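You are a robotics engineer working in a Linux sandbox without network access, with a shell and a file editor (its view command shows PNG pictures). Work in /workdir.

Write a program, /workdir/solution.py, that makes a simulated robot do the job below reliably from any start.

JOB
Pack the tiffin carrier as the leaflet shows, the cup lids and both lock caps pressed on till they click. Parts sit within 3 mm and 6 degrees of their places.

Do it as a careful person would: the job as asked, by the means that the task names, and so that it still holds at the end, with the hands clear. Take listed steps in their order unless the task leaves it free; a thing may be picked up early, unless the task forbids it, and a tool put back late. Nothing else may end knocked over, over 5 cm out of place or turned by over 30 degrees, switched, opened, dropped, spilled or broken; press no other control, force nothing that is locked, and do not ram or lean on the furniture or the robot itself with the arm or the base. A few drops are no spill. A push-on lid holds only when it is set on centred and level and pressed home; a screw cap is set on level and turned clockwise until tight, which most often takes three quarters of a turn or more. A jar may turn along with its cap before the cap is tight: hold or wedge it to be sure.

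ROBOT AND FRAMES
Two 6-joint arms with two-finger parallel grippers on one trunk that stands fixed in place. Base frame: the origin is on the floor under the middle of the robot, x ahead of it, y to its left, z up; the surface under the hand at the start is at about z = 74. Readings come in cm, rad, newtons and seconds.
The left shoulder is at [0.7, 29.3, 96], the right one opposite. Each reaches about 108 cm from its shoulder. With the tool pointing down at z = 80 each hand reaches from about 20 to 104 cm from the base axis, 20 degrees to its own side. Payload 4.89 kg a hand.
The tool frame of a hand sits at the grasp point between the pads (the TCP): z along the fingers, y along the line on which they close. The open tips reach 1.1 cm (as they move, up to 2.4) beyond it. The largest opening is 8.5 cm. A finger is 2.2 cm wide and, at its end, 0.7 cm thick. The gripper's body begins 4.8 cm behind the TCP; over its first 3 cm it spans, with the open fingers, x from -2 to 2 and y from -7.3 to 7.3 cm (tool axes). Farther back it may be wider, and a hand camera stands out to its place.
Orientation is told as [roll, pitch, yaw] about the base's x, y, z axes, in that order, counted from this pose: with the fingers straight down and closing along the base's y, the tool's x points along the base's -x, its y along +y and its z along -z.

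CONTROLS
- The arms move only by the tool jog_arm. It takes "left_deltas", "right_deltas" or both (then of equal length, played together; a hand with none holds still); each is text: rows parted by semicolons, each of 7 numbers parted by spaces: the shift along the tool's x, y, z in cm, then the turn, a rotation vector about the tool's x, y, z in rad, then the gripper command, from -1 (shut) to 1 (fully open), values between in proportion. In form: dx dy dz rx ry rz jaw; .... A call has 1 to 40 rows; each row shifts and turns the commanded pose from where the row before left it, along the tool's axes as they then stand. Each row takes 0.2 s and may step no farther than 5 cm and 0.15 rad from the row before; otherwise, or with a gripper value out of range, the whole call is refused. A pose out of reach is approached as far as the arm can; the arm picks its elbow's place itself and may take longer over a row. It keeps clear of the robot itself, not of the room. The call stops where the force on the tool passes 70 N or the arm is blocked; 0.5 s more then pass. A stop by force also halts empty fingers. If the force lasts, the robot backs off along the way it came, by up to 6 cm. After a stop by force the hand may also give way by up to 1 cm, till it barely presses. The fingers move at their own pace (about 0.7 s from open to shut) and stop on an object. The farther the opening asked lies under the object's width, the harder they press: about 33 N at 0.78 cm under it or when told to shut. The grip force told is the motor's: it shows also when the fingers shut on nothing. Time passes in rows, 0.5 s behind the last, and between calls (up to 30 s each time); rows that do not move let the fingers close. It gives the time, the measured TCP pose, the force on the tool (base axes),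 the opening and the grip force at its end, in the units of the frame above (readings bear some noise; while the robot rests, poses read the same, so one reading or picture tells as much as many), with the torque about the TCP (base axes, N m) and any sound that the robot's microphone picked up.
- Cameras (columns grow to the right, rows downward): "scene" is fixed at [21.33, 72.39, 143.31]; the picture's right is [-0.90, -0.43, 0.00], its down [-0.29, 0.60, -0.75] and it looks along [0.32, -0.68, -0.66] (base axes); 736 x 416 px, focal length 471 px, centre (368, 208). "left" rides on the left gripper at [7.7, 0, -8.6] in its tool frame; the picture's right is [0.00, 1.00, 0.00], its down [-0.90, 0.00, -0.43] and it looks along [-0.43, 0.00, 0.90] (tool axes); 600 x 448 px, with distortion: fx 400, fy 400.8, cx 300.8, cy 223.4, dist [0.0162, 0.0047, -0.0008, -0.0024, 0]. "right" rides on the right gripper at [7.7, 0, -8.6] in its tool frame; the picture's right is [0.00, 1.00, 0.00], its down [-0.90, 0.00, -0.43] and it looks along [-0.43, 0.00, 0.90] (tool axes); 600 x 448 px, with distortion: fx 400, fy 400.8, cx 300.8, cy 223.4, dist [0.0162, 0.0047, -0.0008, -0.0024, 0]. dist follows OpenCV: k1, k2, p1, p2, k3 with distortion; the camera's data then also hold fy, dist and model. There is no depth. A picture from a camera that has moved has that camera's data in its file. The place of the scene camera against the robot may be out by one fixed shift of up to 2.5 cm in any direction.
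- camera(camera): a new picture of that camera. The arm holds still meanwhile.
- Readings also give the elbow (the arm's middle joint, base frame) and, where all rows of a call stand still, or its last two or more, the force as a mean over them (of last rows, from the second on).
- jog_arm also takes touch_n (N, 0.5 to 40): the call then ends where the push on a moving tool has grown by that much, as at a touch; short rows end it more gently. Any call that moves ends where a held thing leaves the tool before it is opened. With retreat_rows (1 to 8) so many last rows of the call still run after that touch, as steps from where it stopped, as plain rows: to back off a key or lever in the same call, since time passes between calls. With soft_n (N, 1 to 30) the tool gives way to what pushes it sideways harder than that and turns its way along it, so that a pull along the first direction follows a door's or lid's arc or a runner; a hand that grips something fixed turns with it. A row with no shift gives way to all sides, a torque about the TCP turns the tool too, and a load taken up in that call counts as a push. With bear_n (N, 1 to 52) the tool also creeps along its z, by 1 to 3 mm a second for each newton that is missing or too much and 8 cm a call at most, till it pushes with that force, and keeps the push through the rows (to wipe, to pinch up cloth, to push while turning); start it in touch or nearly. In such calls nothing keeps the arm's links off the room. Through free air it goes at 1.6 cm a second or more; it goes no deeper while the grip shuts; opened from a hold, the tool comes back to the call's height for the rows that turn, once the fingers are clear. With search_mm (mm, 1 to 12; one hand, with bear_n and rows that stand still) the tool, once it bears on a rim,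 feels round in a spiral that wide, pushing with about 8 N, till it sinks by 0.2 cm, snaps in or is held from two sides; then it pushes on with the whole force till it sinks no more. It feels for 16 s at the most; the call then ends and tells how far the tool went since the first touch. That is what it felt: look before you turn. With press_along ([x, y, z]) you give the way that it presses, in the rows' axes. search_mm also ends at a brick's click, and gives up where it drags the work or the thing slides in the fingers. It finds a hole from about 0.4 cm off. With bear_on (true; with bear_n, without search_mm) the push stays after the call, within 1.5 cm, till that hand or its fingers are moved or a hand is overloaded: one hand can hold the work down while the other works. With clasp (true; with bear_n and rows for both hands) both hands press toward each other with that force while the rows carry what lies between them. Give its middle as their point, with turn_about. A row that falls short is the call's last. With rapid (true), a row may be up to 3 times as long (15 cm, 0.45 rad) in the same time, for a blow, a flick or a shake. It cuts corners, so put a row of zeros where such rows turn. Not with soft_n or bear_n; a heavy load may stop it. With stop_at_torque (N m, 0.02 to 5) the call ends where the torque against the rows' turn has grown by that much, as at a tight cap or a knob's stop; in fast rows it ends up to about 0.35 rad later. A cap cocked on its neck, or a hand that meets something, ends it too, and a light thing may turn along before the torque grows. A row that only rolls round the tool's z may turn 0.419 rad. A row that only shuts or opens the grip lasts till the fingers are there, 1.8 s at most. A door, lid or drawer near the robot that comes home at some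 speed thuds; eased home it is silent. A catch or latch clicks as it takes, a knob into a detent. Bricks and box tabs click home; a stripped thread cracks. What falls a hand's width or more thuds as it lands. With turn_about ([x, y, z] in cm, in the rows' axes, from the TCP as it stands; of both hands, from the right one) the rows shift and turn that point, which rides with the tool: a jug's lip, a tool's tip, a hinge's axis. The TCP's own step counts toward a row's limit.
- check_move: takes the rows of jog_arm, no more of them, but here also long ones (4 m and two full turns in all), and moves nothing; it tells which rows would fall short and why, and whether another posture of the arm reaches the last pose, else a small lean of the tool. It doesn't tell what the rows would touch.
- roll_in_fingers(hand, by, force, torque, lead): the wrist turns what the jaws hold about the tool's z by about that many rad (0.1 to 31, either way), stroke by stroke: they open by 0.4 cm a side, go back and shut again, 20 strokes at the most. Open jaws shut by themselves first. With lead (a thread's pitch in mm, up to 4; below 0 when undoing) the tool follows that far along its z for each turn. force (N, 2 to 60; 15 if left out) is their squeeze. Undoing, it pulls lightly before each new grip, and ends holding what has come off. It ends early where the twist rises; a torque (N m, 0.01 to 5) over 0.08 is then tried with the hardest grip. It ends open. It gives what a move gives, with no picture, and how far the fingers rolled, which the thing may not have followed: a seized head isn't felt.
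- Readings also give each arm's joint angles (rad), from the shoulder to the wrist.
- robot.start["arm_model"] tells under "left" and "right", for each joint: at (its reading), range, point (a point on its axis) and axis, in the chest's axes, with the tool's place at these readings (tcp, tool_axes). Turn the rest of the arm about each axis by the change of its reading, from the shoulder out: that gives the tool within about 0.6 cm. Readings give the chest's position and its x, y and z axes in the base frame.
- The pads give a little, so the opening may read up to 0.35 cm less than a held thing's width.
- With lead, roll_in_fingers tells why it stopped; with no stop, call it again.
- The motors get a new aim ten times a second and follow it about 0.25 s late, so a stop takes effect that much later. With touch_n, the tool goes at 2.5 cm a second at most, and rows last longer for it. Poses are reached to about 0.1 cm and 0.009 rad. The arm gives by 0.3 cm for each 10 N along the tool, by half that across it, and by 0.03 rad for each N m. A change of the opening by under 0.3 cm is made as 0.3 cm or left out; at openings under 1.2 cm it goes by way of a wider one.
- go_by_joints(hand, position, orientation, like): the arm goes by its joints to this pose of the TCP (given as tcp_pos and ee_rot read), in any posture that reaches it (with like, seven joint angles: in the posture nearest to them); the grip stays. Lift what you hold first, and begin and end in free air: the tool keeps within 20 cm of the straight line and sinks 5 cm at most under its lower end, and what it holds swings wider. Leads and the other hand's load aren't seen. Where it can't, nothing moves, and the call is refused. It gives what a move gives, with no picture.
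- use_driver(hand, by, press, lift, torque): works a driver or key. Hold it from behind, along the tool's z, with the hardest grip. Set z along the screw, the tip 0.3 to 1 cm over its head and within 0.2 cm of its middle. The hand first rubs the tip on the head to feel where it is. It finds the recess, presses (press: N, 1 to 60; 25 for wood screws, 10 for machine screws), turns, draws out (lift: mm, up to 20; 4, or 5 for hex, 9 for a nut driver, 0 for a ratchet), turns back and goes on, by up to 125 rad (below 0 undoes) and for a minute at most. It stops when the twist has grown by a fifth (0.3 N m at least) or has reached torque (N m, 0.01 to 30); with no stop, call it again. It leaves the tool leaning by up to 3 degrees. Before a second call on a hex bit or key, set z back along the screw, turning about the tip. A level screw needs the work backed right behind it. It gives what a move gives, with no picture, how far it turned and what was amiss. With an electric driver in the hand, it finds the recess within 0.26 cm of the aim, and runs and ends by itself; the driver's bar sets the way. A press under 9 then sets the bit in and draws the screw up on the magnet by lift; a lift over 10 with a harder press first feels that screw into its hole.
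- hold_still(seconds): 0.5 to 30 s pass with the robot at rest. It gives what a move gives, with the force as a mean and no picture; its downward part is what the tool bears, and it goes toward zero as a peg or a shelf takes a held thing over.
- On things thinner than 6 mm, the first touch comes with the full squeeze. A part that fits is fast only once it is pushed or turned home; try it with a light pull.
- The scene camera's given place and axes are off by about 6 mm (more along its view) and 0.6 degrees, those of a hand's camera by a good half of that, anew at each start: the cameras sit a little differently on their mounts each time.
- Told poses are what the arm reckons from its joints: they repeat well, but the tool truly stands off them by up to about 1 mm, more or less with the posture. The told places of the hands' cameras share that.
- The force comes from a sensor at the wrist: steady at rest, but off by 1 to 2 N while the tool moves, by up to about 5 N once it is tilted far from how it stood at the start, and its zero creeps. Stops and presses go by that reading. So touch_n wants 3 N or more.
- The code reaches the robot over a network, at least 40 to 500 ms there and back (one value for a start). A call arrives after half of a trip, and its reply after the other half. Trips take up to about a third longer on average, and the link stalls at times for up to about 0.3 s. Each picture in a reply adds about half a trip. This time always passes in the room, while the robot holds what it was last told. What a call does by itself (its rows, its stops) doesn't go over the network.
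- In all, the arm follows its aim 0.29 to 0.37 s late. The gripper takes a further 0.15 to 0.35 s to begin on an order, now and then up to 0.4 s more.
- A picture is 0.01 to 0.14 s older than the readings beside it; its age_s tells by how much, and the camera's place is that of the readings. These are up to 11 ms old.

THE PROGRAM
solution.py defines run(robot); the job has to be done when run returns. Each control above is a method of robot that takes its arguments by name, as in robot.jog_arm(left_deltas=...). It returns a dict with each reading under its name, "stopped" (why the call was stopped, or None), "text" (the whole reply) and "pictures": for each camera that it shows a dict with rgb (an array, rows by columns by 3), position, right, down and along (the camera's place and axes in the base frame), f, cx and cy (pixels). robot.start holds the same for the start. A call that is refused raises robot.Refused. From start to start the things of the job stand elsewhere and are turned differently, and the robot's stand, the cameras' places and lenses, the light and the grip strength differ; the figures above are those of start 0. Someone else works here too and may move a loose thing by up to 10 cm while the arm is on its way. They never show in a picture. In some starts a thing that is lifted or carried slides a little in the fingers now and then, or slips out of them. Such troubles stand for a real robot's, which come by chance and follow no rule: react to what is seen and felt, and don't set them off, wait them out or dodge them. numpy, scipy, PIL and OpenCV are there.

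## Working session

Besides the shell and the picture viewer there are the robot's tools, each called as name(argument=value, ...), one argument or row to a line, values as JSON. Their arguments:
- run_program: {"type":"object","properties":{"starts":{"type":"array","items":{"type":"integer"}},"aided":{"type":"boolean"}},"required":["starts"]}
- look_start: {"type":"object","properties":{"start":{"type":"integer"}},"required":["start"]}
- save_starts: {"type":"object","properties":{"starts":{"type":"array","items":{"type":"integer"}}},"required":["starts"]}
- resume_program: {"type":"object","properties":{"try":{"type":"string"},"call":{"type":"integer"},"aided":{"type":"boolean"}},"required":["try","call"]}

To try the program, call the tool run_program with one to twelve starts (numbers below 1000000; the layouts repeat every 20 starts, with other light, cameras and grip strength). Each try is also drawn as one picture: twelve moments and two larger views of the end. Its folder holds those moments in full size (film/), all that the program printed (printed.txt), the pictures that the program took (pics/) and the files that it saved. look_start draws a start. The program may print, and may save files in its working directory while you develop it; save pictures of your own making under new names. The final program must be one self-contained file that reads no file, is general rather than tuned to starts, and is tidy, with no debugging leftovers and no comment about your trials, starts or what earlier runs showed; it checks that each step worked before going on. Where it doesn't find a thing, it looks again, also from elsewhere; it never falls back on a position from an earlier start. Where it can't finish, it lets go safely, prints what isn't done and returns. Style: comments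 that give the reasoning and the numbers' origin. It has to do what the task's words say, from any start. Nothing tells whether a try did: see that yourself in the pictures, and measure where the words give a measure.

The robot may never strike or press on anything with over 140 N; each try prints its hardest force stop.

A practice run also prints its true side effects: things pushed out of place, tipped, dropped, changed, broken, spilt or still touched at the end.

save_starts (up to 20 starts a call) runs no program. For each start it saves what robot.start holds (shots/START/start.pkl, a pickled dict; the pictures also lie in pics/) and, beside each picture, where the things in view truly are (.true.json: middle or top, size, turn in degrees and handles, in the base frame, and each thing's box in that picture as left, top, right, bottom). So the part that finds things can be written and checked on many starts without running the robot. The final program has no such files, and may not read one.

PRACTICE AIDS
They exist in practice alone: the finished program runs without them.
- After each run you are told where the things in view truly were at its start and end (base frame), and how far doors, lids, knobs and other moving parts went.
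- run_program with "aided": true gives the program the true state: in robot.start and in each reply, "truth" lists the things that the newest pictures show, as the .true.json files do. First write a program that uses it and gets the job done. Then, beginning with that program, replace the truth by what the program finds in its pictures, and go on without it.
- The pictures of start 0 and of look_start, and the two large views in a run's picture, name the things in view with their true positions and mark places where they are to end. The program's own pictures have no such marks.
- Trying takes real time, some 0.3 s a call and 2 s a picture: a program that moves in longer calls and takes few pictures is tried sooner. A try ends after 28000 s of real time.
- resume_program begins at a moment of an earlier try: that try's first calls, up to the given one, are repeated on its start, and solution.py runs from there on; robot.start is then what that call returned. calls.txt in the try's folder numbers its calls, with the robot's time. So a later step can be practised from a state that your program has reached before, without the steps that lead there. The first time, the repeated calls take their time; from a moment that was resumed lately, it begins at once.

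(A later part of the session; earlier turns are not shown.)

```bash
cd /workdir; cat src/20_parts.py
```

```text
# ---------------------------------------------------------------------------- the parts
# Sizes are measured from close pictures of the parts. A part's frame stands at its foot as it
# rests on the board, with x along its eyes, sleeves or length.

TABLE, BOARD = 74.0, 75.0
ROD_X, ROD_TOP = 8.0, 18.9
TOO_HARD = 16  # a plan's cost; one with 2 mm of room at both ends and the arm stretched stays under it
LIGHT, WARM, YELLOW, GREEN, RED = range(5)  # the channels of a Shot


def edge(points, channel):
    """Samples of an edge. Seen from the camera, the channel is higher to the left of their order."""
    return np.c_[points, unit(np.gradient(points, axis=0)), np.full(len(points), channel)]


def reverse(edges):
    return edges * (1, 1, 1, -1, -1, -1, 1)


def straight(start, end, count=None):
    count = count or 2 + round(2 * length(np.subtract(end, start)))
    return np.linspace(start, end, count)


def lathe(profile, middle=(0, 0), count=None):
    """Points on a turned shape that is given as (radius, z) pairs."""
    return np.vstack([circle(radius, z, middle, count) for radius, z in profile])


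def wall(radius, top, middle=(0, 0)):
    return lathe([(radius, z) for z in np.arange(top, 0, -0.8)], middle)


def outline(body, eye, channel, count=48):
    """The edge that a convex body shows to an eye."""
    rays = body - eye
    along = unit(rays.mean(0))
    right = unit(np.cross(along, np.eye(3)[np.argmin(abs(along))]))
    flat = np.c_[rays @ right, rays @ np.cross(right, along)] / (rays @ along)[:, None]
    hull = cv2.convexHull(flat.astype(np.float32), returnPoints=False).ravel()
    hull = np.r_[hull, hull[0]]
    run = np.r_[0, np.cumsum(length(np.diff(flat[hull], axis=0), axis=1))]
    steps = (np.arange(count) + 0.5) * run[-1] / count
    return edge(np.stack([np.interp(steps, run, body[hull, axis]) for axis in range(3)], 1), channel)


def flanks(posts, eye):
    """The long edges of upright steel cylinders, which are less red than the board."""
    edges = np.vstack([outline(post, eye, GREEN, 22) for post in posts])
    return edges[abs(edges[:, 5]) > 0.9]


def tip_reach(opening):
    """How far the fingertips lie beyond the TCP: 2.4 when shut, less as their 5.7 cm links swing out."""
    return 2.4 - 5.7 + math.sqrt(5.7 ** 2 - max(opening / 2 - 0.6, 0) ** 2)


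def pinch(point, opening, lean=0.0):
    """The tool pose with the middle of the fingertips at a point, leaning about the closing line."""
    return shift(*point) @ turn("y", lean) @ DOWN @ shift(z=-tip_reach(opening))


def edge_pinch(point, opening, lean):
    """As pinch, but where the 2.2 cm wide fingertips lean, it is their lower edge that lies at the point."""
    return pinch(point, opening, lean) @ shift(x=1.1 * np.sign(lean))


Grasp = collections.namedtuple("Grasp", "cost tool width")  # the tool's pose is in the part's frame


class Kind:
    """What the program knows about one sort of part."""

    name = None
    count = 1           # how many there are
    colour = None       # limits of log(red / green) and log(green / blue) of a telling patch
    patch = None        # that patch's area and height
    height = None
    body = None         # points that span its outline
    shell = None        # points that a hand has to keep clear of
    spin = 15           # it looks and fits the same after a turn by so many degrees
    distance = 19       # from where a close look is taken
    width = None        # between the pads
    squeeze = 9.0       # how much less is asked to hold it; from 0.78 on that is the full force
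    play = 0.7          # room for each finger on the way down to it
    drop = 0.0          # it is let go this far over its place; with 0 it is set down by touch
    leans = (0, 12, -12, 24, -24)
    soft = False        # it dents, so the fingers feel their way to it
    threaded = False    # it goes over or between the rods
    eye = None          # where a rod enters it
    least_shown = 0.25  # the share of its edges that a picture has to show
    rests = (np.eye(4),)  # the ways in which it can lie, the usual one first
    righted = (0, 0, 1)   # for each of them, the way into which one carry brings it
    # How it can move between the flat pads: along them, across them and down, and about these ways.
    slack = (0.02, 0.05, 1, 1, 10, 1)

    @property
    def middle(self):
        return np.array([0, 0, self.height / 2])

    @property
    def mark(self):
        """What its patch is centred on, however it lies."""
        return self.middle

    @property
    def radius(self):
        return length(self.shell[:, :2], axis=1).max()

    def edges(self, eye):
        return outline(self.body, eye, WARM)

    def edges_at(self, place, eye):
        """The edges that it shows at a place, in its own frame."""
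        return self.edges(moved(inverse(place), eye))

    def sight(self, way):
        """The colour, the area and the middle of its patch as it lies at the origin in this way."""
        area, height = self.patch
        return self.colour, area, moved(self.resting(way), self.mark) if way else np.array([0, 0, height])

    def spins(self):
        return [turn("z", angle) for angle in range(0, 360, self.spin)]

    def rest_of(self, place):
        """The number of the way of lying that is nearest to a pose, and its yaw."""
        options = [(way, place @ spin @ inverse(rest)) for way, rest in enumerate(self.rests) for spin in self.spins()]
        way, level = max(options, key=lambda option: round(option[1][2, 2], 6))
        return way, yaw_of(level)

    def centred(self, way, middle, yaw):
        return upright(middle, yaw) @ self.rests[way] @ shift(*-self.middle)

    def resting(self, way, spot=(0, 0, 0), yaw=0):
        """Its pose as it lies on a spot in one of its ways."""
        place = self.centred(way, (0, 0, 0), yaw)
        return shift(*spot) @ shift(z=-moved(place, self.body if way else [(0, 0, 0)])[:, 2].min()) @ place

    def levelled(self, place):
        """The nearest pose in which the part rests flat."""
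        way, yaw = self.rest_of(place)
        return self.centred(way, moved(place, self.middle), yaw)

    def grasp(self, lean):
        raise NotImplementedError

    def grasps(self):
        """The ways to hold it. An upright tool is the plainest; a lean gains reach or room."""
        return [Grasp(abs(lean) / 12, self.grasp(lean), self.width) for lean in self.leans]


class Frame(Kind):
    name = "frame"
    colour, patch = (-0.15, 0.1, -0.22, 0.09), (163, 1.3)
    height, spin, distance = 1.4, 180, 32
    body = lathe([(7.2, 0.5), (7.2, 1.4)])
    shell = np.vstack([lathe([(r, 1.4) for r in (2, 4, 6, 7.2)])]
                      + [lathe([(0.3, z) for z in np.arange(ROD_TOP, 0, -0.8)], (x, 0), 4) for x in (-ROD_X, ROD_X)])

    def edges(self, eye):
        rim = circle(7.2, 1.4, count=64)
        found = [edge(rim, LIGHT)[abs(rim[:, 1]) > 1.2]]
        for sign in (-1, 1):  # the lugs that carry the rods
            corners = sign * np.array([[7.4, -1, 0], [8.75, -1, 0], [8.75, 1, 0], [7.4, 1, 0]]) + (0, 0, 1.26)
            found += [edge(straight(a, b, 7)[1:-1], LIGHT) for a, b in zip(corners, corners[1:])]
        return np.vstack(found)


class Rods(Kind):
    """The frame's rods from a height up, which stand out in grey against the board."""

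    height = 0

    def __init__(self, low):
        self.rods = [lathe([(0.3, low), (0.3, min(low + 6.5, ROD_TOP - 0.9))], (x, 0), 16) for x in (-ROD_X, ROD_X)]

    def edges(self, eye):
        return flanks(self.rods, eye)


def ring_ends(z):
    """The free outer edges of the two steel rings that go over the rods."""
    rings = np.vstack([edge(circle(0.88, z, (x, 0), 24), LIGHT) for x in (-ROD_X, ROD_X)])
    return rings[abs(rings[:, 0]) > 7.6]


class Tier(Kind):
    """White inside with a navy rim. It is pinched by its wall, as it is too wide for the jaws."""

    colour, patch = (-0.15, 0.12, -0.2, 0.12), (139, 5.1)
    height, spin, distance = 5.2, 180, 29
    width, play, threaded, eye = 0.44, 1.1, True, (ROD_X, 0, 4.2)
    slack = (0.15, 0.1, 1, 2, 10, 3)  # the pads align its wall, so sliding along them only turns it
    body = lathe([(6.3, 0), (6.9, 1.5), (6.9, 5.2)])
    rim = edge(circle(6.663, 5.1, count=72), LIGHT)
    eyes = ring_ends(4.62)
    shell = np.vstack([wall(6.9, 5.2), circle(6.66, 5.2), eyes[:, :3], lathe([(1, 0.5), (3, 0.5), (5, 0.5)])])

    def __init__(self, name, paint, fittings):
        self.name = name
        self.paint = paint  # the outer wall's log(red / green) and log(green / blue)
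        self.fittings = np.vstack(fittings)
        self.shell = np.vstack([self.shell, self.fittings[:, :3]])

    def edges(self, eye):
        inner = self.fittings[:, :3]  # these show only through the mouth
        at_rim = inner + (eye - inner) * ((5.2 - inner[:, 2]) / (eye[2] - inner[:, 2]))[:, None]
        return np.vstack([self.rim, self.eyes, self.fittings[length(at_rim[:, :2], axis=1) < 6.4]])

    def grasps(self):
        # Square to the eyes, the hand keeps farthest from the rods. The tips go 2.7 cm down the wall.
        return [Grasp(abs(swing) / 20 + abs(lean) / 12, turn("z", swing) @ shift(y=6.78) @ turn("z", flip)
                      @ pinch((0, 0, 2.5), self.width, lean), self.width)
                for swing in (0, 15, -15, 30, -30, 45, -45) for flip in (0, 180) for lean in self.leans]


def ring_seats(middles, outer, inner):
    return [edge(circle(radius, 1.2, middle, 24)[::way], LIGHT)
            for middle in middles for radius, way in ((outer, 1), (inner, -1))]


class Round(Kind):
    """A squat cylinder, which after a fall may lie on its side or upside down."""

    rests = (np.eye(4), turn("y", 90), turn("y", 180))
    slack = (0.02, 0.05, 1, 0, 0, 1)

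    def grasps(self):
        # The hand gives it a quarter turn by leaning 45 degrees first one way and then the other.
        plain = super().grasps() + [Grasp(4, edge_pinch((0, 0, 0.25), self.width, lean), self.width) for lean in (45, -45)]
        on_edge = [Grasp(8, pinch((x, 0, self.height / 2), self.width, -150 * x), self.width) for x in (-0.6, 0.6)]
        return plain + on_edge + [grasp._replace(tool=inverse(self.resting(2)) @ grasp.tool) for grasp in plain]


class Cup(Round):
    name, count = "dhal cup", 2
    colour, patch = (0.05, 0.37, 0.5, 2.5), (17, 2.8)
    height, width, squeeze = 3.0, 5.0, 0.4
    rests = (np.eye(4), turn("y", 85), turn("y", 180))
    body = lathe([(2.25, 0), (2.53, 3.0)], count=32)
    shell = np.vstack([wall(2.5, 3.0), circle(1.2, 3.0)])
    bottom = lathe([(2.22, 0), (2.26, 0.3)], count=48)
    dhal, rim, foot = (edge(circle(radius, z, count=48), WARM) for radius, z in ((2.35, 3.0), (2.53, 3.0), (2.25, 0)))

    def sight(self, way):
        return (Frame.colour, 14, np.array([0, 0, 4.2 if way == 1 else 3.0])) if way else super().sight(way)

    def edges_at(self, place, eye):
        eye, up = moved(inverse(place), eye), place[2, :3]
        if up[2] > 0.7:  # the wall mirrors what is around it, so only the rim tells
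            return np.vstack([self.dhal, edge(self.rim[::2, :3], LIGHT)])
        if up[2] < -0.85:  # or only the grey bottom with its chamfer
            return reverse(outline(self.bottom, eye, WARM))

        def grey(edges, normals):  # the steel stands out where it mirrors the room, not the table
            view = unit(eye - edges[:, :3])
            facing = (normals * view).sum(1, keepdims=True)
            return (facing[:, 0] > 0.1) & ((2 * facing * normals - view) @ up > -0.1)

        outward = unit(self.foot[:, :3]) - (0, 0, 0.09)
        side, end = grey(self.foot, outward), grey(self.foot, np.array([0, 0, -1]))
        found = np.vstack([self.rim[grey(self.rim, outward)], self.foot[end & ~side], reverse(self.foot[side & ~end])])
        return found if len(found) > 12 else self.dhal

    def grasp(self, lean):
        return pinch((0, 0, 1.5), self.width, lean)

    def grasps(self):
        # Upside down, the plain grasps meet it half way up its wall, where it is narrower than at the rim.
        return [grasp._replace(width=4.78) if grasp.cost < 4 and grasp.tool[2, 2] > 0 else grasp
                for grasp in super().grasps()]


class Lid(Round):
    name, count = "cup lid", 2
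    colour, patch = (0.22, 0.75, 0.45, 2.0), (29, 1.1)
    height, width, squeeze = 1.6, 5.8, 0.5
    body = lathe([(2.92, 0.15), (2.92, 1.47), (2.7, 1.66)], count=72)
    shell = np.vstack([wall(2.9, 1.6), lathe([(0.6, 1.6), (1.8, 1.6)])])
    mouth = reverse(edge(circle(2.55, 0.25, count=48), WARM))

    def edges(self, eye):
        # From below, the inner wall shows in a deeper orange than the rim.
        inner_wall = (eye[2] < 0) & (self.mouth[:, :2] @ eye[:2] < 2.55 ** 2)
        return np.vstack([outline(self.body, eye, WARM), self.mouth[inner_wall]])

    def grasp(self, lean):
        return pinch((0, 0, 0.35 + 0.8 * abs(math.sin(math.radians(lean)))), self.width, lean)


def rounded_box(half, radius):
    ball = unit(np.array(list(itertools.product((0, 0.5, 1), repeat=3))[1:])) * radius
    signs = np.array(list(itertools.product((-1, 1), repeat=3)))
    return (signs[:, None] * (np.subtract(half, radius) + ball)).reshape(-1, 3) + (0, 0, half[2])


class Roti(Kind):
    name, count = "roti parcel", 2
    colour, patch = (-1.0, -0.15, 0.33, 2.0), (9, 3.0)  # the leaf band
    height, spin, distance = 3.2, 180, 22
    width, squeeze = 3.95, 0.35
    rests = (np.eye(4), turn("x", 40), turn("x", 90))  # let go at 40 degrees, it rolls flat by itself
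    # The gap between the two parcels takes only the thin end of a finger, hence the shallow
    # grip and the release just above the floor.
    drop = 0.35
    body = rounded_box((4.22, 2.04, 1.68), 0.6)
    shell = np.vstack([straight((-4.0, y, z), (4.0, y, z)) for y, z in
                       ((-2, 1), (-2, 2), (-1.9, 3), (-1, 3.2), (0, 3.2), (1, 3.2), (1.9, 3), (2, 2), (2, 1))])
    band = np.vstack([edge(straight((1.1 * s, -1.3 * s, 3.2), (1.1 * s, 1.3 * s, 3.2), 8), GREEN) for s in (-1, 1)])

    def edges(self, eye):
        return np.vstack([outline(self.body, eye, YELLOW, 64), self.band])

    def grasps(self):
        flat = [Grasp(abs(lean) / 12 + abs(x), pinch((x, 0, 2.25), self.width, lean), self.width)
                for x in (0, 2, -2) for lean in self.leans]
        return flat + [Grasp(3 + abs(lean) / 12, inverse(self.resting(2, yaw=yaw)) @ pinch((0, 0, 2.7), 3.2, lean), 3.2)
                       for yaw in (0, 180) for lean in self.leans]


class Vadai(Kind):
    name, count = "vadai", 4
    colour, patch = (0.3, 0.8, 0.36, 1.6), (14, 1.1)
    height, distance = 2.2, 17
    width, soft = 4.15, True
    drop = 0.35  # keeps the fingers off the seat's ring and the load off the vadai
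    slack = (0.02, 0.05, 1, 0, 0, 0)  # its outline hardly tells a tilt, and it settles flat by itself
    body = lathe([(1.15 + 0.93 * math.cos(a), 1.15 + 1.1 * math.sin(a)) for a in np.linspace(-1.5, 1.5, 15)], count=40)
    shell = lathe([(2.1, 1.1), (1.8, 1.9), (1.1, 2.2)])

    def grasps(self):
        # It is widest 1.15 cm up. The shallower grip is for taking it out of a ring again.
        return [Grasp(abs(lean) / 12 + cost, pinch((0, 0, z), self.width, lean), self.width)
                for z, cost in ((0.65, 0), (1.0, 5)) for lean in self.leans]


class Cover(Kind):
    name = "cover"
    colour, patch = (-1.0, -0.13, -0.05, 0.45), (145, 0.9)
    height, distance, width = 3.3, 29, 2.39
    play, threaded = 1.1, True
    body = lathe([(6.94, 0.7), (6.94, 1.0)], count=72)
    shell = np.vstack([lathe([(r, 0.95) for r in (2.5, 4, 5.5, 6.9)]), wall(1.2, 3.3)])

    def edges(self, eye):
        return outline(self.body, eye, GREEN, 72)

    def grasp(self, lean):
        return pinch((0, 0, 1.4 + 0.8 * abs(math.sin(math.radians(lean)))), self.width, lean)


class Handle(Kind):
    name = "handle"
    colour, patch = (0.1, 0.45, 0.25, 0.65), (13, 6.8)  # the wooden bar
    height, spin, distance, width = 7.7, 180, 27, 1.77
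    play, threaded, eye = 1.1, True, (ROD_X, 0, 0)
    slack = (0.1, 0.1, 1, 10, 10, 1.5)  # the round bar can also roll
    rests, mark = (np.eye(4), turn("x", 90)), (0, 0, 6.83)
    sleeves = ring_ends(2.2)
    steel = [lathe([(radius, low), (radius, high)], (side * x, 0), 24)  # its legs and sleeves
             for x, radius, low, high in ((5.52, 0.24, 2.0, 5.4), (ROD_X, 0.84, 0, 2.2)) for side in (-1, 1)]
    bar = moved(shift(z=6.83) @ turn("y", 90), lathe([(0.88, -3.6), (0.88, 3.6)], count=32))
    body = np.vstack([bar] + [wall(0.88, 2.2, (x, 0)) for x in (-ROD_X, ROD_X)])
    shell = np.vstack([body[len(bar):]] + [straight((-3.6, y, z), (3.6, y, z)) for y, z in
                                           ((-0.88, 6.83), (0, 7.7), (0.88, 6.83))]
                      + [straight((x, y, 2.0), (x, y, 6.3)) for x in (-5.6, 5.6) for y in (-0.3, 0.3)]
                      + [straight((-5.2, 0, 7.1), (5.2, 0, 7.1))])

    def edges(self, eye):
        from_above = abs(eye[1]) < 1.2 * eye[2]
        return np.vstack([outline(self.bar, eye, YELLOW, 40), self.sleeves if from_above else flanks(self.steel, eye)])

    def grasps(self):
        # The frame may stand so near that the hand has to roll round the bar, away from a rod. Rolled by
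        # 75 degrees, with only the fingers' ends round the bar, it stands a fallen handle up again.
        by_bar = [Grasp(abs(lean) / 12 + abs(roll) / 12 + abs(x), shift(x, 0, 6.83) @ turn("x", roll)
                        @ pinch((0, 0, 0), self.width, lean) @ shift(z=1.3 if abs(roll) < 75 else 0.3), self.width)
                  for x in (0, 2, -2) for roll in (0, 15, -15, 30, -30, 75, -75) for lean in self.leans]
        # Where the bar has fallen against the carrier, the handle is first moved clear by a leg.
        return by_bar + [Grasp(4 + abs(lean) / 12, shift(x, 0, 3.7) @ turn("x", -90) @ turn("z", 90)
                               @ edge_pinch((0, 0, -0.65), 0.5, lean) @ turn("z", flip), 0.5)
                         for x in (-5.52, 5.52) for lean in (0, 14, -14) for flip in (0, 180)]


class Cap(Kind):
    """It rests on its side, with the bore at -x and the closed, coned end at +x."""

    name, count = "lock cap", 2
    colour, patch = (-0.05, 0.5, 0.42, 3.0), (3.6, 0.85)
    height, distance, width, squeeze = 1.7, 15, 1.69, 0.47
    rests, righted = (np.eye(4), turn("y", -90), turn("y", 90)), (0, 0, 0)
    play, threaded, eye = 0.9, True, (-1.05, 0, 0.85)
    drop = 0.25  # well on the rod by then, it slides the rest, and the fingers keep off the handle
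    lying = shift(x=-1.05, z=0.85) @ turn("y", 90)  # from its own axes: z from the bore to the top
    body = moved(lying, lathe([(0.825, 0), (0.825, 1.77), (0.45, 2.08)], count=32))
    shell = moved(lying, lathe([(0.85, 0), (0.85, 0.9), (0.85, 1.75), (0.48, 2.1)]))

    def edges(self, eye):
        return outline(self.body, eye, WARM, 40)

    def spins(self):
        return [self.lying @ spin @ inverse(self.lying) for spin in super().spins()]

    def grasps(self):
        # Leaning 45 degrees toward the closed end, the tool leans as much the other way once the
        # cap stands upright. One corner of the 2.2 cm wide fingertips keeps 1.7 mm off the board,
        # the other may stand out past the bore unless the cap stands on it. Unflipped, the camera
        # looks down on the lying cap and from the side at the rod.
        found = []
        for lean, flip in itertools.product((45, 33, 57, 22, 0, 70, 90), (0, 180)):
            cos, sin = math.cos(math.radians(lean)), math.sin(math.radians(lean))
            tips = (1.1 * cos - 1.5, 0, 0.17 + 1.1 * sin) if lean < 60 else (1.1 * cos - 0.8, 0, 0.85 - cos)
            found.append(Grasp(abs(lean - 45) / 12 + flip / 90, pinch(tips, self.width, lean) @ turn("z", flip), self.width))
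        # Standing on its closed end, it is first laid down, with the same lean the other way.
        found += [Grasp(4 + abs(lean + 45) / 12 + 8 * (0.1 - x), pinch((x, 0, 0.17 - 1.1 * math.sin(math.radians(lean))), self.width, lean)
                        @ turn("z", flip), self.width) for lean in (-45, -57, -33) for x in (0.1, -0.25) for flip in (0, 180)]
        # By its ends, or with half the pads, it can be taken away from a neighbour or the board's edge.
        for yaw, width, offsets in ((0, self.width, (0.6, -0.6, 1.2, -1.4)), (90, 2.1, (0, 0.5, -0.5, 0.9, -0.9))):
            found += [Grasp(4 + 3 * x * x, turn("z", yaw) @ pinch((x, 0, 0.4), width) @ turn("z", flip), width)
                      for x in offsets for flip in (0, 180)]
        return found


class Board(Kind):
    name, size = "board", (34, 88)
    colour, height = (0.28, 0.12), 1.0
    body = box_corners((-17, 17, -44, 44, 0, 1))
    bounds = box_corners((-17.2, 17.2, -44.2, 44.2, 0, 1))  # pictures place its edges to 2 mm
    shell = np.vstack([straight(a, b) for a, b in zip(bounds[[1, 3, 7, 5]], bounds[[3, 7, 5, 1]])])

    def edges(self, eye):
        return outline(self.body, eye, RED, 120)


class Pins(Kind):
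    """The two pins in the board on which the handle stands at first."""

    name = "pins"
    shell = np.vstack([wall(0.35, 1.3, (x, 0)) for x in (-ROD_X, ROD_X)])


class Leaflet(Kind):
    """An A3 sheet that leans back by 30 degrees. Its frame lies 2.5 cm behind its foot."""

    name, size = "leaflet", (5, 42)
    colour = (-0.12, 0.13, -0.12, 0.14)
    shell = np.vstack([straight((s / 2 - 3, -22, s * 0.87), (s / 2 - 3, 22, s * 0.87), 23) for s in range(1, 33, 2)])


CUP_SEATS = [(0, -3.29), (0, 3.29)]
VADAI_SEATS = list(itertools.product((-2.61, 2.61), repeat=2))
GREEN_TIER = Tier("green tier", (-0.17, 0.31), ring_seats(CUP_SEATS, 2.666, 2.36))
CREAM_TIER = Tier("cream tier", (0.16, 0.33),
                  [edge(straight((5.5 * s, 0.135 * s, 2.2), (-5.5 * s, 0.135 * s, 2.2)), LIGHT) for s in (-1, 1)])
PINK_TIER = Tier("pink tier", (0.45, 0.0), ring_seats(VADAI_SEATS, 2.51, 2.215))
TIERS = (GREEN_TIER, CREAM_TIER, PINK_TIER)
FRAME, CUP, LID, ROTI, VADAI = Frame(), Cup(), Lid(), Roti(), Vadai()
COVER, HANDLE, CAP = Cover(), Handle(), Cap()
KINDS = (*TIERS, FRAME, COVER, LID, CUP, ROTI, VADAI, HANDLE, CAP)  # the big ones first, as they rule out places


def finger_boxes(opening):
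    """The finger on the +y side, from its tip to its linkage, as boxes in the tool frame."""
    inner, tip = opening / 2, tip_reach(opening)
    return np.array([(-half, half, inner, inner + thick, tip - far, tip - near) for half, thick, near, far in
                     ((1.1, 0.65, 0, 0.65), (1.1, 1.3, 0.65, 3.9), (0.8, 1.8, 2.6, 3.4), (0.8, 2.3, 3.4, 4.2),
                      (0.8, 3.2, 4.2, 5.6), (1.95, 1.3, 3.9, 7.0), (1.0, 4.3, 5.6, 7.5))])
```

```bash
cd /workdir; cat src/00_head.py src/10_geometry.py src/40_arm.py src/50_room.py
```

```text
"""Packs the tiffin carrier in the order of its leaflet.

The hand cameras map the table and are calibrated on a tier. Every part is measured again by
laying a model of its edges over two close pictures, carried by whichever arm and grasp have the
most room, set down by touch and checked in its seat. Lids and caps are pressed till they click.
A step that fails is tried again after a new look.

Lengths are in cm and poses are 4 x 4 matrices in the base frame, unless a comment says otherwise.
"""

import collections
import functools
import itertools
import math

import cv2
import numpy as np
from scipy.spatial.transform import Rotation

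inverse = np.linalg.inv
length = np.linalg.norm


class Setback(Exception):
    """A step did not work. It may be tried again after a new look."""


class Slipped(Setback):
    """The part is no longer in the fingers."""


# ---------------------------------------------------------------------------- geometry

def pose(rotation=np.eye(3), position=(0, 0, 0)):
    result = np.eye(4)
    result[:3, :3], result[:3, 3] = rotation, position
    return result


def shift(x=0.0, y=0.0, z=0.0):
    return pose(position=(x, y, z))


def turn(axis, degrees):
    return twist(np.r_[0, 0, 0, math.radians(degrees) * np.eye(3)["xyz".index(axis)]])


def twist(step):
    """The pose for a shift (first three numbers) and a rotation vector (last three, rad)."""
    return pose(cv2.Rodrigues(np.array(step[3:6], float))[0], step[:3])


def untwist(frame):
    return np.r_[frame[:3, 3], Rotation.from_matrix(frame[:3, :3]).as_rotvec()]


def moved(frame, points):
    return np.asarray(points, float) @ frame[:3, :3].T + frame[:3, 3]


def unit(vectors):
    return vectors / np.maximum(length(vectors, axis=-1, keepdims=True), 1e-9)


def angle_between(a, b):
    return math.degrees(math.atan2(length(np.cross(a, b)), np.dot(a, b)))


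def tilt_of(frame):
    return angle_between(frame[:3, 2], (0, 0, 1))


def yaw_of(frame):
    return math.degrees(math.atan2(frame[1, 0], frame[0, 0]))


def upright(position, yaw=0.0):
    return shift(*position) @ turn("z", yaw)


def gap_between(a, b):
    """How far two poses lie apart, seen from above."""
    return length(a[:2, 3] - b[:2, 3])


def circle(radius, z=0.0, middle=(0, 0), count=None):
    """Points on a level circle, by default some 5 mm apart."""
    count = count or max(6, round(4 * math.pi * radius))
    angles = (np.arange(count) + 0.5) * 2 * math.pi / count
    return np.c_[middle[0] + radius * np.cos(angles), middle[1] + radius * np.sin(angles),
                 np.full(count, z)]


def box_corners(box):
    """The corners of a box that is given as (x0, x1, y0, y1, z0, z1)."""
    return np.array(list(itertools.product(box[0:2], box[2:4], box[4:6])), float)


DOWN = turn("y", 180)  # the tool with its fingers down, closing along the base's y

# ---------------------------------------------------------------------------- the arms

FULL_OPENING = 8.53
PARKED_Y = 58
FELL_SHORT = "it fell short"


def posture(side, tools):
    """Solves the arm for many tool poses. The lengths are those of robot.start["arm_model"].

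    Gives the span that upper arm and forearm have to bridge (they add up to 81.7), the last
    joint's angle and the arm's bearing (both rad), and points along wrist and forearm.
    """
    sign = 1 if side == "left" else -1
    shoulder = np.array([6.0, 42.0 * sign, 96.0])
    tool_x, tool_z = tools[:, :3, 0], tools[:, :3, 2]
    wrist = tools[:, :3, 3] - 24.2 * tool_z
    east, north = (wrist - shoulder)[:, :2].T
    bearing = np.arctan2(north, east) + sign * np.arcsin(np.minimum(13.4 / np.hypot(east, north), 1))
    out = np.c_[np.cos(bearing), np.sin(bearing), 0 * bearing]
    across = np.cross((0, 0, 1), out)
    link = unit(np.cross(tool_z, across))
    bend = wrist - 10 * link
    forearm_end = bend + 13.4 * sign * across
    span = length(forearm_end - shoulder, axis=1)
    rise = np.arcsin((forearm_end - shoulder)[:, 2] / span) + np.arccos(
        np.clip((42.5 ** 2 + span ** 2 - 39.2 ** 2) / (2 * 42.5 * span), -1, 1))
    elbow = shoulder + 42.5 * (out * np.cos(rise)[:, None] + np.outer(np.sin(rise), (0, 0, 1)))
    roll = np.arctan2((np.cross(tool_x, link) * tool_z).sum(1), -(tool_x * link).sum(1))
    links = [wrist + 5 * tool_z, wrist, wrist - 2 * tool_z, bend - 2 * link, bend + 3 * link,
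             (bend + forearm_end) / 2] + [forearm_end + f * (elbow - forearm_end) for f in np.arange(0, 0.7, 0.15)]
    return span, roll, bearing, np.stack(links, 1)


def reachable(side, tools, longest=80.7):
    """True for poses with the elbow neither stretched nor folded, the wrist off its stop at 3.05 rad
    and the hand clear of where the other one is parked."""
    span, roll, _, _ = posture(side, tools)
    across = tools[:, 1, 3] * (-1 if side == "left" else 1)
    return (span < longest) & (span > 25) & (abs(roll) < 2.95) & (across < PARKED_Y - 24)


def glide(side, start, end, step, ease=False):
    """Tool poses from start (left out) to end, at most `step` cm and 1.8 * step degrees apart.

    The turn is split into a spin about the vertical and a lean, so a level load stays level, and
    the spin goes round the way that keeps the wrist off its stop.
    """
    change = end[:3, :3] @ start[:3, :3].T
    quaternion = Rotation.from_matrix(change).as_quat()
    spin = 2 * math.atan2(quaternion[2], quaternion[3])
    lean = Rotation.from_matrix(turn("z", -math.degrees(spin))[:3, :3] @ change).as_rotvec()
    _, roll, bearing, _ = posture(side, np.array([start, end]))
    spin += 2 * math.pi * round((np.diff(bearing - roll)[0] - spin) / (2 * math.pi))
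    travel = end[:3, 3] - start[:3, 3]
    count = max(1, math.ceil(max(length(travel), math.degrees(math.hypot(spin, length(lean))) / 1.8) / step))
    weights = np.r_[0.25, 0.6, np.ones(count - 1), 0.6, 0.25] if ease and count > 1 else np.ones(count)
    share = np.cumsum(weights)[:, None] / weights.sum()
    tools = np.tile(np.eye(4), (len(share), 1, 1))
    tools[:, :3, :3] = (Rotation.from_rotvec(share * (0, 0, spin))
                        * Rotation.from_rotvec(share * lean)).as_matrix() @ start[:3, :3]
    tools[:, :3, 3] = start[:3, 3] + share * travel
    return tools


def told_camera(picture):
    left, _, right = np.linalg.svd(np.c_[picture["right"], picture["down"], picture["along"]])
    return pose(left @ right, picture["position"])


class Arm:
    """One arm with its gripper and camera.

    The tool's pose is taken from the camera's told pose whenever there is a picture, so that
    what the camera measures and where the tool is sent share one frame.
    """

    def __init__(self, robot, side):
        self.robot, self.side = robot, side
        self.reply = robot.start
        self.offset = np.zeros(3)       # tool by the camera minus tool by the readings
        self.aim = self.felt_pose()
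        self.mount = inverse(self.aim) @ told_camera(robot.start["pictures"][side])
        self.correction = np.eye(4)     # the true camera in the told camera's frame
        self.tint = np.zeros(2)         # what light and camera add to the two ratios of colours
        self.opening = FULL_OPENING     # as last asked
        self.load = None                # the part in the fingers
        self.hold = None                # its pose in the tool frame
        self.width = None               # its width between the pads
        self.clicked = False            # set whenever a snap is heard

    def reading(self, name):
        return self.reply[f"{self.side}_{name}"]

    def felt_pose(self):
        attitude = Rotation.from_euler("xyz", self.reading("ee_rot")).as_matrix() @ DOWN[:3, :3]
        return pose(attitude, np.add(self.reading("tcp_pos"), self.offset))

    def follow(self, tools, **options):
        """Sends the tool through these poses, a row each. Gives the reason of a stop, or None."""
        for first in range(0, len(tools), 40):
            rows = []
            for tool in tools[first:first + 40]:
                row = np.r_[untwist(inverse(self.aim) @ tool), 2 * self.opening / FULL_OPENING - 1]
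                rows.append(" ".join(f"{value:.5f}" for value in row))
                self.aim = tool
            try:
                self.reply = self.robot.jog_arm(**{f"{self.side}_deltas": "; ".join(rows)}, **options)
            except self.robot.Refused as refusal:
                self.shoot()  # tells where the tool has stayed
                raise Setback(f"a move was refused: {refusal}") from refusal
            self.clicked |= any(sound in str(self.reply.get("heard")) for sound in ("snap", "click"))
            stopped = self.reply["stopped"]
            if stopped:
                self.aim = self.felt_pose()
                if "left the tool" not in stopped:
                    return stopped
                if self.load:
                    raise Slipped(f"the {self.load.kind.name} slipped out of the fingers")
                return self.follow(self.path_to(tools[-1], 1.0), **options)  # only a pressed part was left
            # The arm goes as far as it can without a word. The next rows count from where the tool really is.
            if "bear_n" not in options and length(self.felt_pose()[:3, 3] - self.aim[:3, 3]) > 0.6:
                self.aim = self.felt_pose()
                return FELL_SHORT
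        return None

    def path_to(self, tool, step):
        return list(glide(self.side, self.aim, tool, step))

    def feel_to(self, tool, force=4.0):
        """Moves till the tool is there or something pushes back. Gives the way that is left.

        Rows of 1.2 mm at the end keep the overshoot of a stop, which takes 0.3 s, under 2 mm or 6 N.
        """
        way = tool[:3, 3] - self.aim[:3, 3]
        near = shift(*(-unit(way) * min(1.4, length(way)))) @ tool
        tools = self.path_to(near, 0.5) + list(glide(self.side, near, tool, 0.12))
        stopped = self.follow(tools + [tool], touch_n=force)
        if stopped == FELL_SHORT:
            raise Setback(f"the {self.side} arm was stopped: {stopped}")
        return np.dot(tool[:3, 3] - self.aim[:3, 3], unit(way)) if stopped else 0.0

    def bear(self, tools, force, way):
        """Pushes along a way with this force while the tool goes through these poses."""
        self.follow(tools, bear_n=force, press_along=list(np.dot(way, self.aim[:3, :3])))

    def ease_off(self, by):
        """Takes a push back, by as much as the arm has given, and learns where the tool has got to."""
        free = shift(z=by) @ self.aim
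        self.follow(self.path_to(free, 0.7) + [free] * 2)
        self.aim = self.felt_pose()

    def move(self, *waypoints, step=4.0):
        """A move through free air. Two rows of rest at its end let the arm settle."""
        corners = [self.aim, *waypoints]
        tools = [tool for start, end in zip(corners, waypoints)
                 for tool in glide(self.side, start, end, step, ease=True)]
        stopped = self.follow(tools + [corners[-1]] * 2)
        if stopped:
            raise Setback(f"the {self.side} arm was stopped: {stopped}")

    def grip(self, opening):
        """Asks for an opening. Two more rows cover the 0.4 s by which the gripper may start late."""
        self.opening = min(opening, FULL_OPENING)
        self.follow([self.aim] * 3)

    def holds(self, kind):
        """Whether the fingers press on something of the right width. Empty, they read 0.2 N at most."""
        forces = [self.reading("gripper_force")]
        for _ in range(3 * kind.soft):  # single readings scatter by 0.35 N
            self.reply = self.robot.hold_still(seconds=0.5)
            forces.append(self.reading("gripper_force"))
        return (np.mean(forces) > (0.45 if kind.soft else 6)
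                and abs(self.reading("gripper_width") - self.width) < min(0.55, 0.7 * self.width))

    def close_on(self, kind, width):
        """Takes hold of a part. False where the fingers don't find it.

        Asked for over a millimetre less than they meet, the jaws drive with 20 N, which would dent
        soft food. So that is approached by 0.6 mm at a time and held with about 1 N. The jaws make
        no change under 3 mm, hence each try starts from a wider opening.
        """
        self.width = width
        for opening in np.arange(width + 0.12, width - 0.5, -0.06) if kind.soft else [max(0, width - kind.squeeze)]:
            if kind.soft:
                self.grip(opening + 0.4)
            self.grip(opening)
            if self.holds(kind):
                return True
        return False

    def shoot(self):
        picture = self.robot.camera(camera=self.side)["pictures"][self.side]
        self.aim = told_camera(picture) @ inverse(self.mount)
        self.offset = self.aim[:3, 3] - self.reading("tcp_pos")
        return Shot(picture, self)

    def viewpoint(self, target, distance, yaw, pitch):
        """The tool pose that shows the target just above the picture's middle, clear of the fingers."""
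        attitude = turn("z", yaw) @ turn("y", pitch) @ DOWN
        seen_at = moved(attitude @ self.mount, distance * unit(np.array([0, -0.08, 1])))
        return shift(*(np.asarray(target) - seen_at)) @ attitude

# ---------------------------------------------------------------------------- keeping clear

# The hand behind its fingers, as boxes in the tool frame with 4 mm to spare: linkage, base,
# camera, and the plug box opposite the camera.
HAND_BOXES = np.array([(-2, 2, -7.3, 7.3, -11, -4.8), (-3.9, 3.9, -4.2, 4.2, -18, -7.8),
                       (3.5, 9.6, -1.6, 1.6, -13, -7), (-5.9, -3, -1.8, 1.8, -13, -8.8)]) + (-0.4, 0.4) * 3
LINK_RADIUS = 6.0


class Part:
    def __init__(self, kind, place):
        self.kind, self.pose = kind, place
        self.seat = None  # once it is packed: its pose in the carrier's frame

    @property
    def middle(self):
        return moved(self.pose, self.kind.middle)

    @property
    def shell(self):
        return moved(self.pose, self.kind.shell)


def raised(frame, by):
    return shift(z=by) @ frame


def backed(tool, by):
    """The tool drawn back as nearly straight up as keeps its fingers on both sides of a part.

    Fingers that lean by over 40 degrees may reach in under something, so they also draw back along themselves.
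    """
    closing, fingers = tool[:3, 1], tool[:3, 2]
    return shift(*(by * unit((0, 0, 1) - closing * closing[2] - fingers * (fingers[2] > -0.77)))) @ tool


class Room:
    """What one arm has to keep clear of, at one opening and with or without a load."""

    def __init__(self, side, board, things, opening, load=None, hold=None):
        self.side, self.to_board = side, inverse(board.pose)
        self.points = np.vstack([thing.shell for thing in (board, *things)])
        self.tall = self.points[self.points[:, 2] > BOARD + 7]
        self.boxes = np.vstack([finger_boxes(opening), HAND_BOXES])
        corners = np.vstack([box_corners(box) for box in self.boxes])
        self.corners = np.vstack([corners, corners * (1, -1, 1)])
        self.hold = hold if load else None
        if load is not None:
            self.load_box = np.c_[load.kind.shell.min(0), load.kind.shell.max(0)]
            self.load_box[2, 0], self.load_radius = 0, load.kind.radius
            self.corners = np.vstack([self.corners, moved(hold, load.kind.body[::3])])

    def gap(self, tool, links):
        """The least distance from hand, load, wrist and forearm to anything; below 0 they overlap."""
        corners = moved(tool, self.corners)
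        over_board = (abs(moved(self.to_board, corners)[:, :2]) < Board.bounds[-1, :2]).all(1)
        gaps = [3.0, (corners[:, 2] - np.where(over_board, BOARD, TABLE)).min(), links[:, 2].min() - LINK_RADIUS - BOARD]
        near = self.points[((self.points > corners.min(0) - 3) & (self.points < corners.max(0) + 3)).all(1)]
        if len(near):
            local = moved(inverse(tool), near).T
            local[1] = abs(local[1])  # the hand is the same on both sides
            gaps.append(np.maximum(self.boxes.T[0::2, :, None] - local[:, None],
                                   local[:, None] - self.boxes.T[1::2, :, None]).max(0).min())
            if self.hold is not None:
                local = moved(inverse(tool @ self.hold), near)
                gaps.append(np.c_[self.load_box[:, 0] - local, local - self.load_box[:, 1],
                                  length(local[:, :2], axis=1) - self.load_radius].max(1).min())
        tall = self.tall[self.tall[:, 2] > links[:, 2].min() - LINK_RADIUS - 3]
        if len(tall):
            gaps.append(length(tall[:, None] - links, axis=2).min() - LINK_RADIUS)
        return min(gaps)

    def gaps(self, tools):
        return np.array([self.gap(tool, links) for tool, links in zip(tools, posture(self.side, tools)[3])])

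    def strain(self, tool, rise, way=raised):
        """The cost of coming down to a pose from `rise` above it; infinite where that can't be."""
        if tool[2, 2] > -0.25:  # the fingers have to point 15 degrees down at least
            return math.inf
        column = np.array([way(tool, by) for by in np.linspace(0, rise, 1 + math.ceil(rise / 2))])
        if not reachable(self.side, column).all():
            return math.inf
        span, roll, _, links = posture(self.side, column)
        gap = math.inf
        for step, step_links in zip(column, links):
            gap = min(gap, self.gap(step, step_links))
            if gap < 0.03:
                return math.inf
        return 6 * max(0, 0.5 - gap) + max(0, span.max() - 77) / 2 + abs(roll[0]) / 4

    def lifted(self, tool, height, longest=80.6):
        """The pose at no less than this height, drawn in toward the shoulder till the arm's span is short enough."""
        tool = raised(tool, max(0, height - tool[2, 3]))
        for _ in range(30):
            span, _, bearing, _ = posture(self.side, tool[None])
            if span[0] < longest:
                break
            tool = shift(-math.cos(bearing[0]), -math.sin(bearing[0])) @ tool
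        return tool

    def routes(self, start, goal, clear):
        """Lists of waypoints up, over and down. Between far places the tool keeps above a clear height."""
        lowest = max(start[2, 3], goal[2, 3], clear)
        if not clear or min(start[2, 3], goal[2, 3]) >= lowest - 3:
            yield [goal]
        for height in np.arange(lowest, max(lowest + 8, 114), 3.5):
            up, down = self.lifted(start, height), self.lifted(goal, height)
            yield [up, down, goal]
            yield [start @ shift(z=-6), self.lifted(start @ shift(z=-6), height), down, goal]  # out from under something
            for span in (76, 70, 62):  # a leaning tool stretches the arm as it spins, so it may do that nearer in
                yield [up, self.lifted(up, 0, span), self.lifted(down, 0, span), down, goal]
        if clear and self.hold is not None:  # a load keeps low till it is near, and may go in between the rods
            for more, aside in itertools.product((0, 2), lathe([(9, 0), (14, 0), (19, 0)], count=12)):
                over = raised(goal, more)
                near = shift(*aside) @ over
                yield [self.lifted(tool, clear + more) for tool in (start, raised(near, -30), near, over)] + [goal]

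    def route(self, start, goal, ceiling):
        """The best trade between a short way, a wide berth and a short fall for a load that slips, or None."""
        ends = np.array([start, goal])
        end_gaps = np.minimum(self.gaps(ends) - 0.15, (0.4, 1))
        longest = max(80.7, posture(self.side, ends)[0][0] + 0.1)
        clear = max(ceiling + tool[2, 3] - moved(tool, self.corners)[:, 2].min() for tool in ends)
        options, best, best_cost = [], None, math.inf
        for waypoints in self.routes(start, goal, clear if gap_between(start, goal) > 6 else 0):
            tools = np.vstack([glide(self.side, a, b, 1.5) for a, b in zip([start] + waypoints, waypoints)])
            falls = np.maximum(0, tools[:, 2, 3] - clear) * (self.hold is not None)
            options.append((len(tools) + falls.sum() / 6, waypoints, tools))
        for cost, waypoints, tools in sorted(options, key=lambda option: option[0]):
            if cost >= best_cost or not reachable(self.side, tools[len(tools) > 3 and 3:], longest).all():
                continue
            # It keeps 1 cm off everything, except near the plumb line of the start or of a goal with less room.
            steps = np.diff(np.vstack([[start], tools]), axis=0)
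            gain = 0.05 * np.cumsum(length(steps[:, :2, 3], axis=1) + 10 * length(steps[:, :3, :3], axis=(1, 2)))
            needed = np.minimum(1.0, np.minimum(end_gaps[0] + gain, end_gaps[1] + gain[-1] - gain))
            for tool, links, least in zip(tools, posture(self.side, tools)[3], needed):
                gap = self.gap(tool, links)
                cost += 10 * max(0, 2 - gap) ** 2 if gap > least else math.inf
                if cost >= best_cost:
                    break
            else:
                best, best_cost = waypoints, cost
        return best
```

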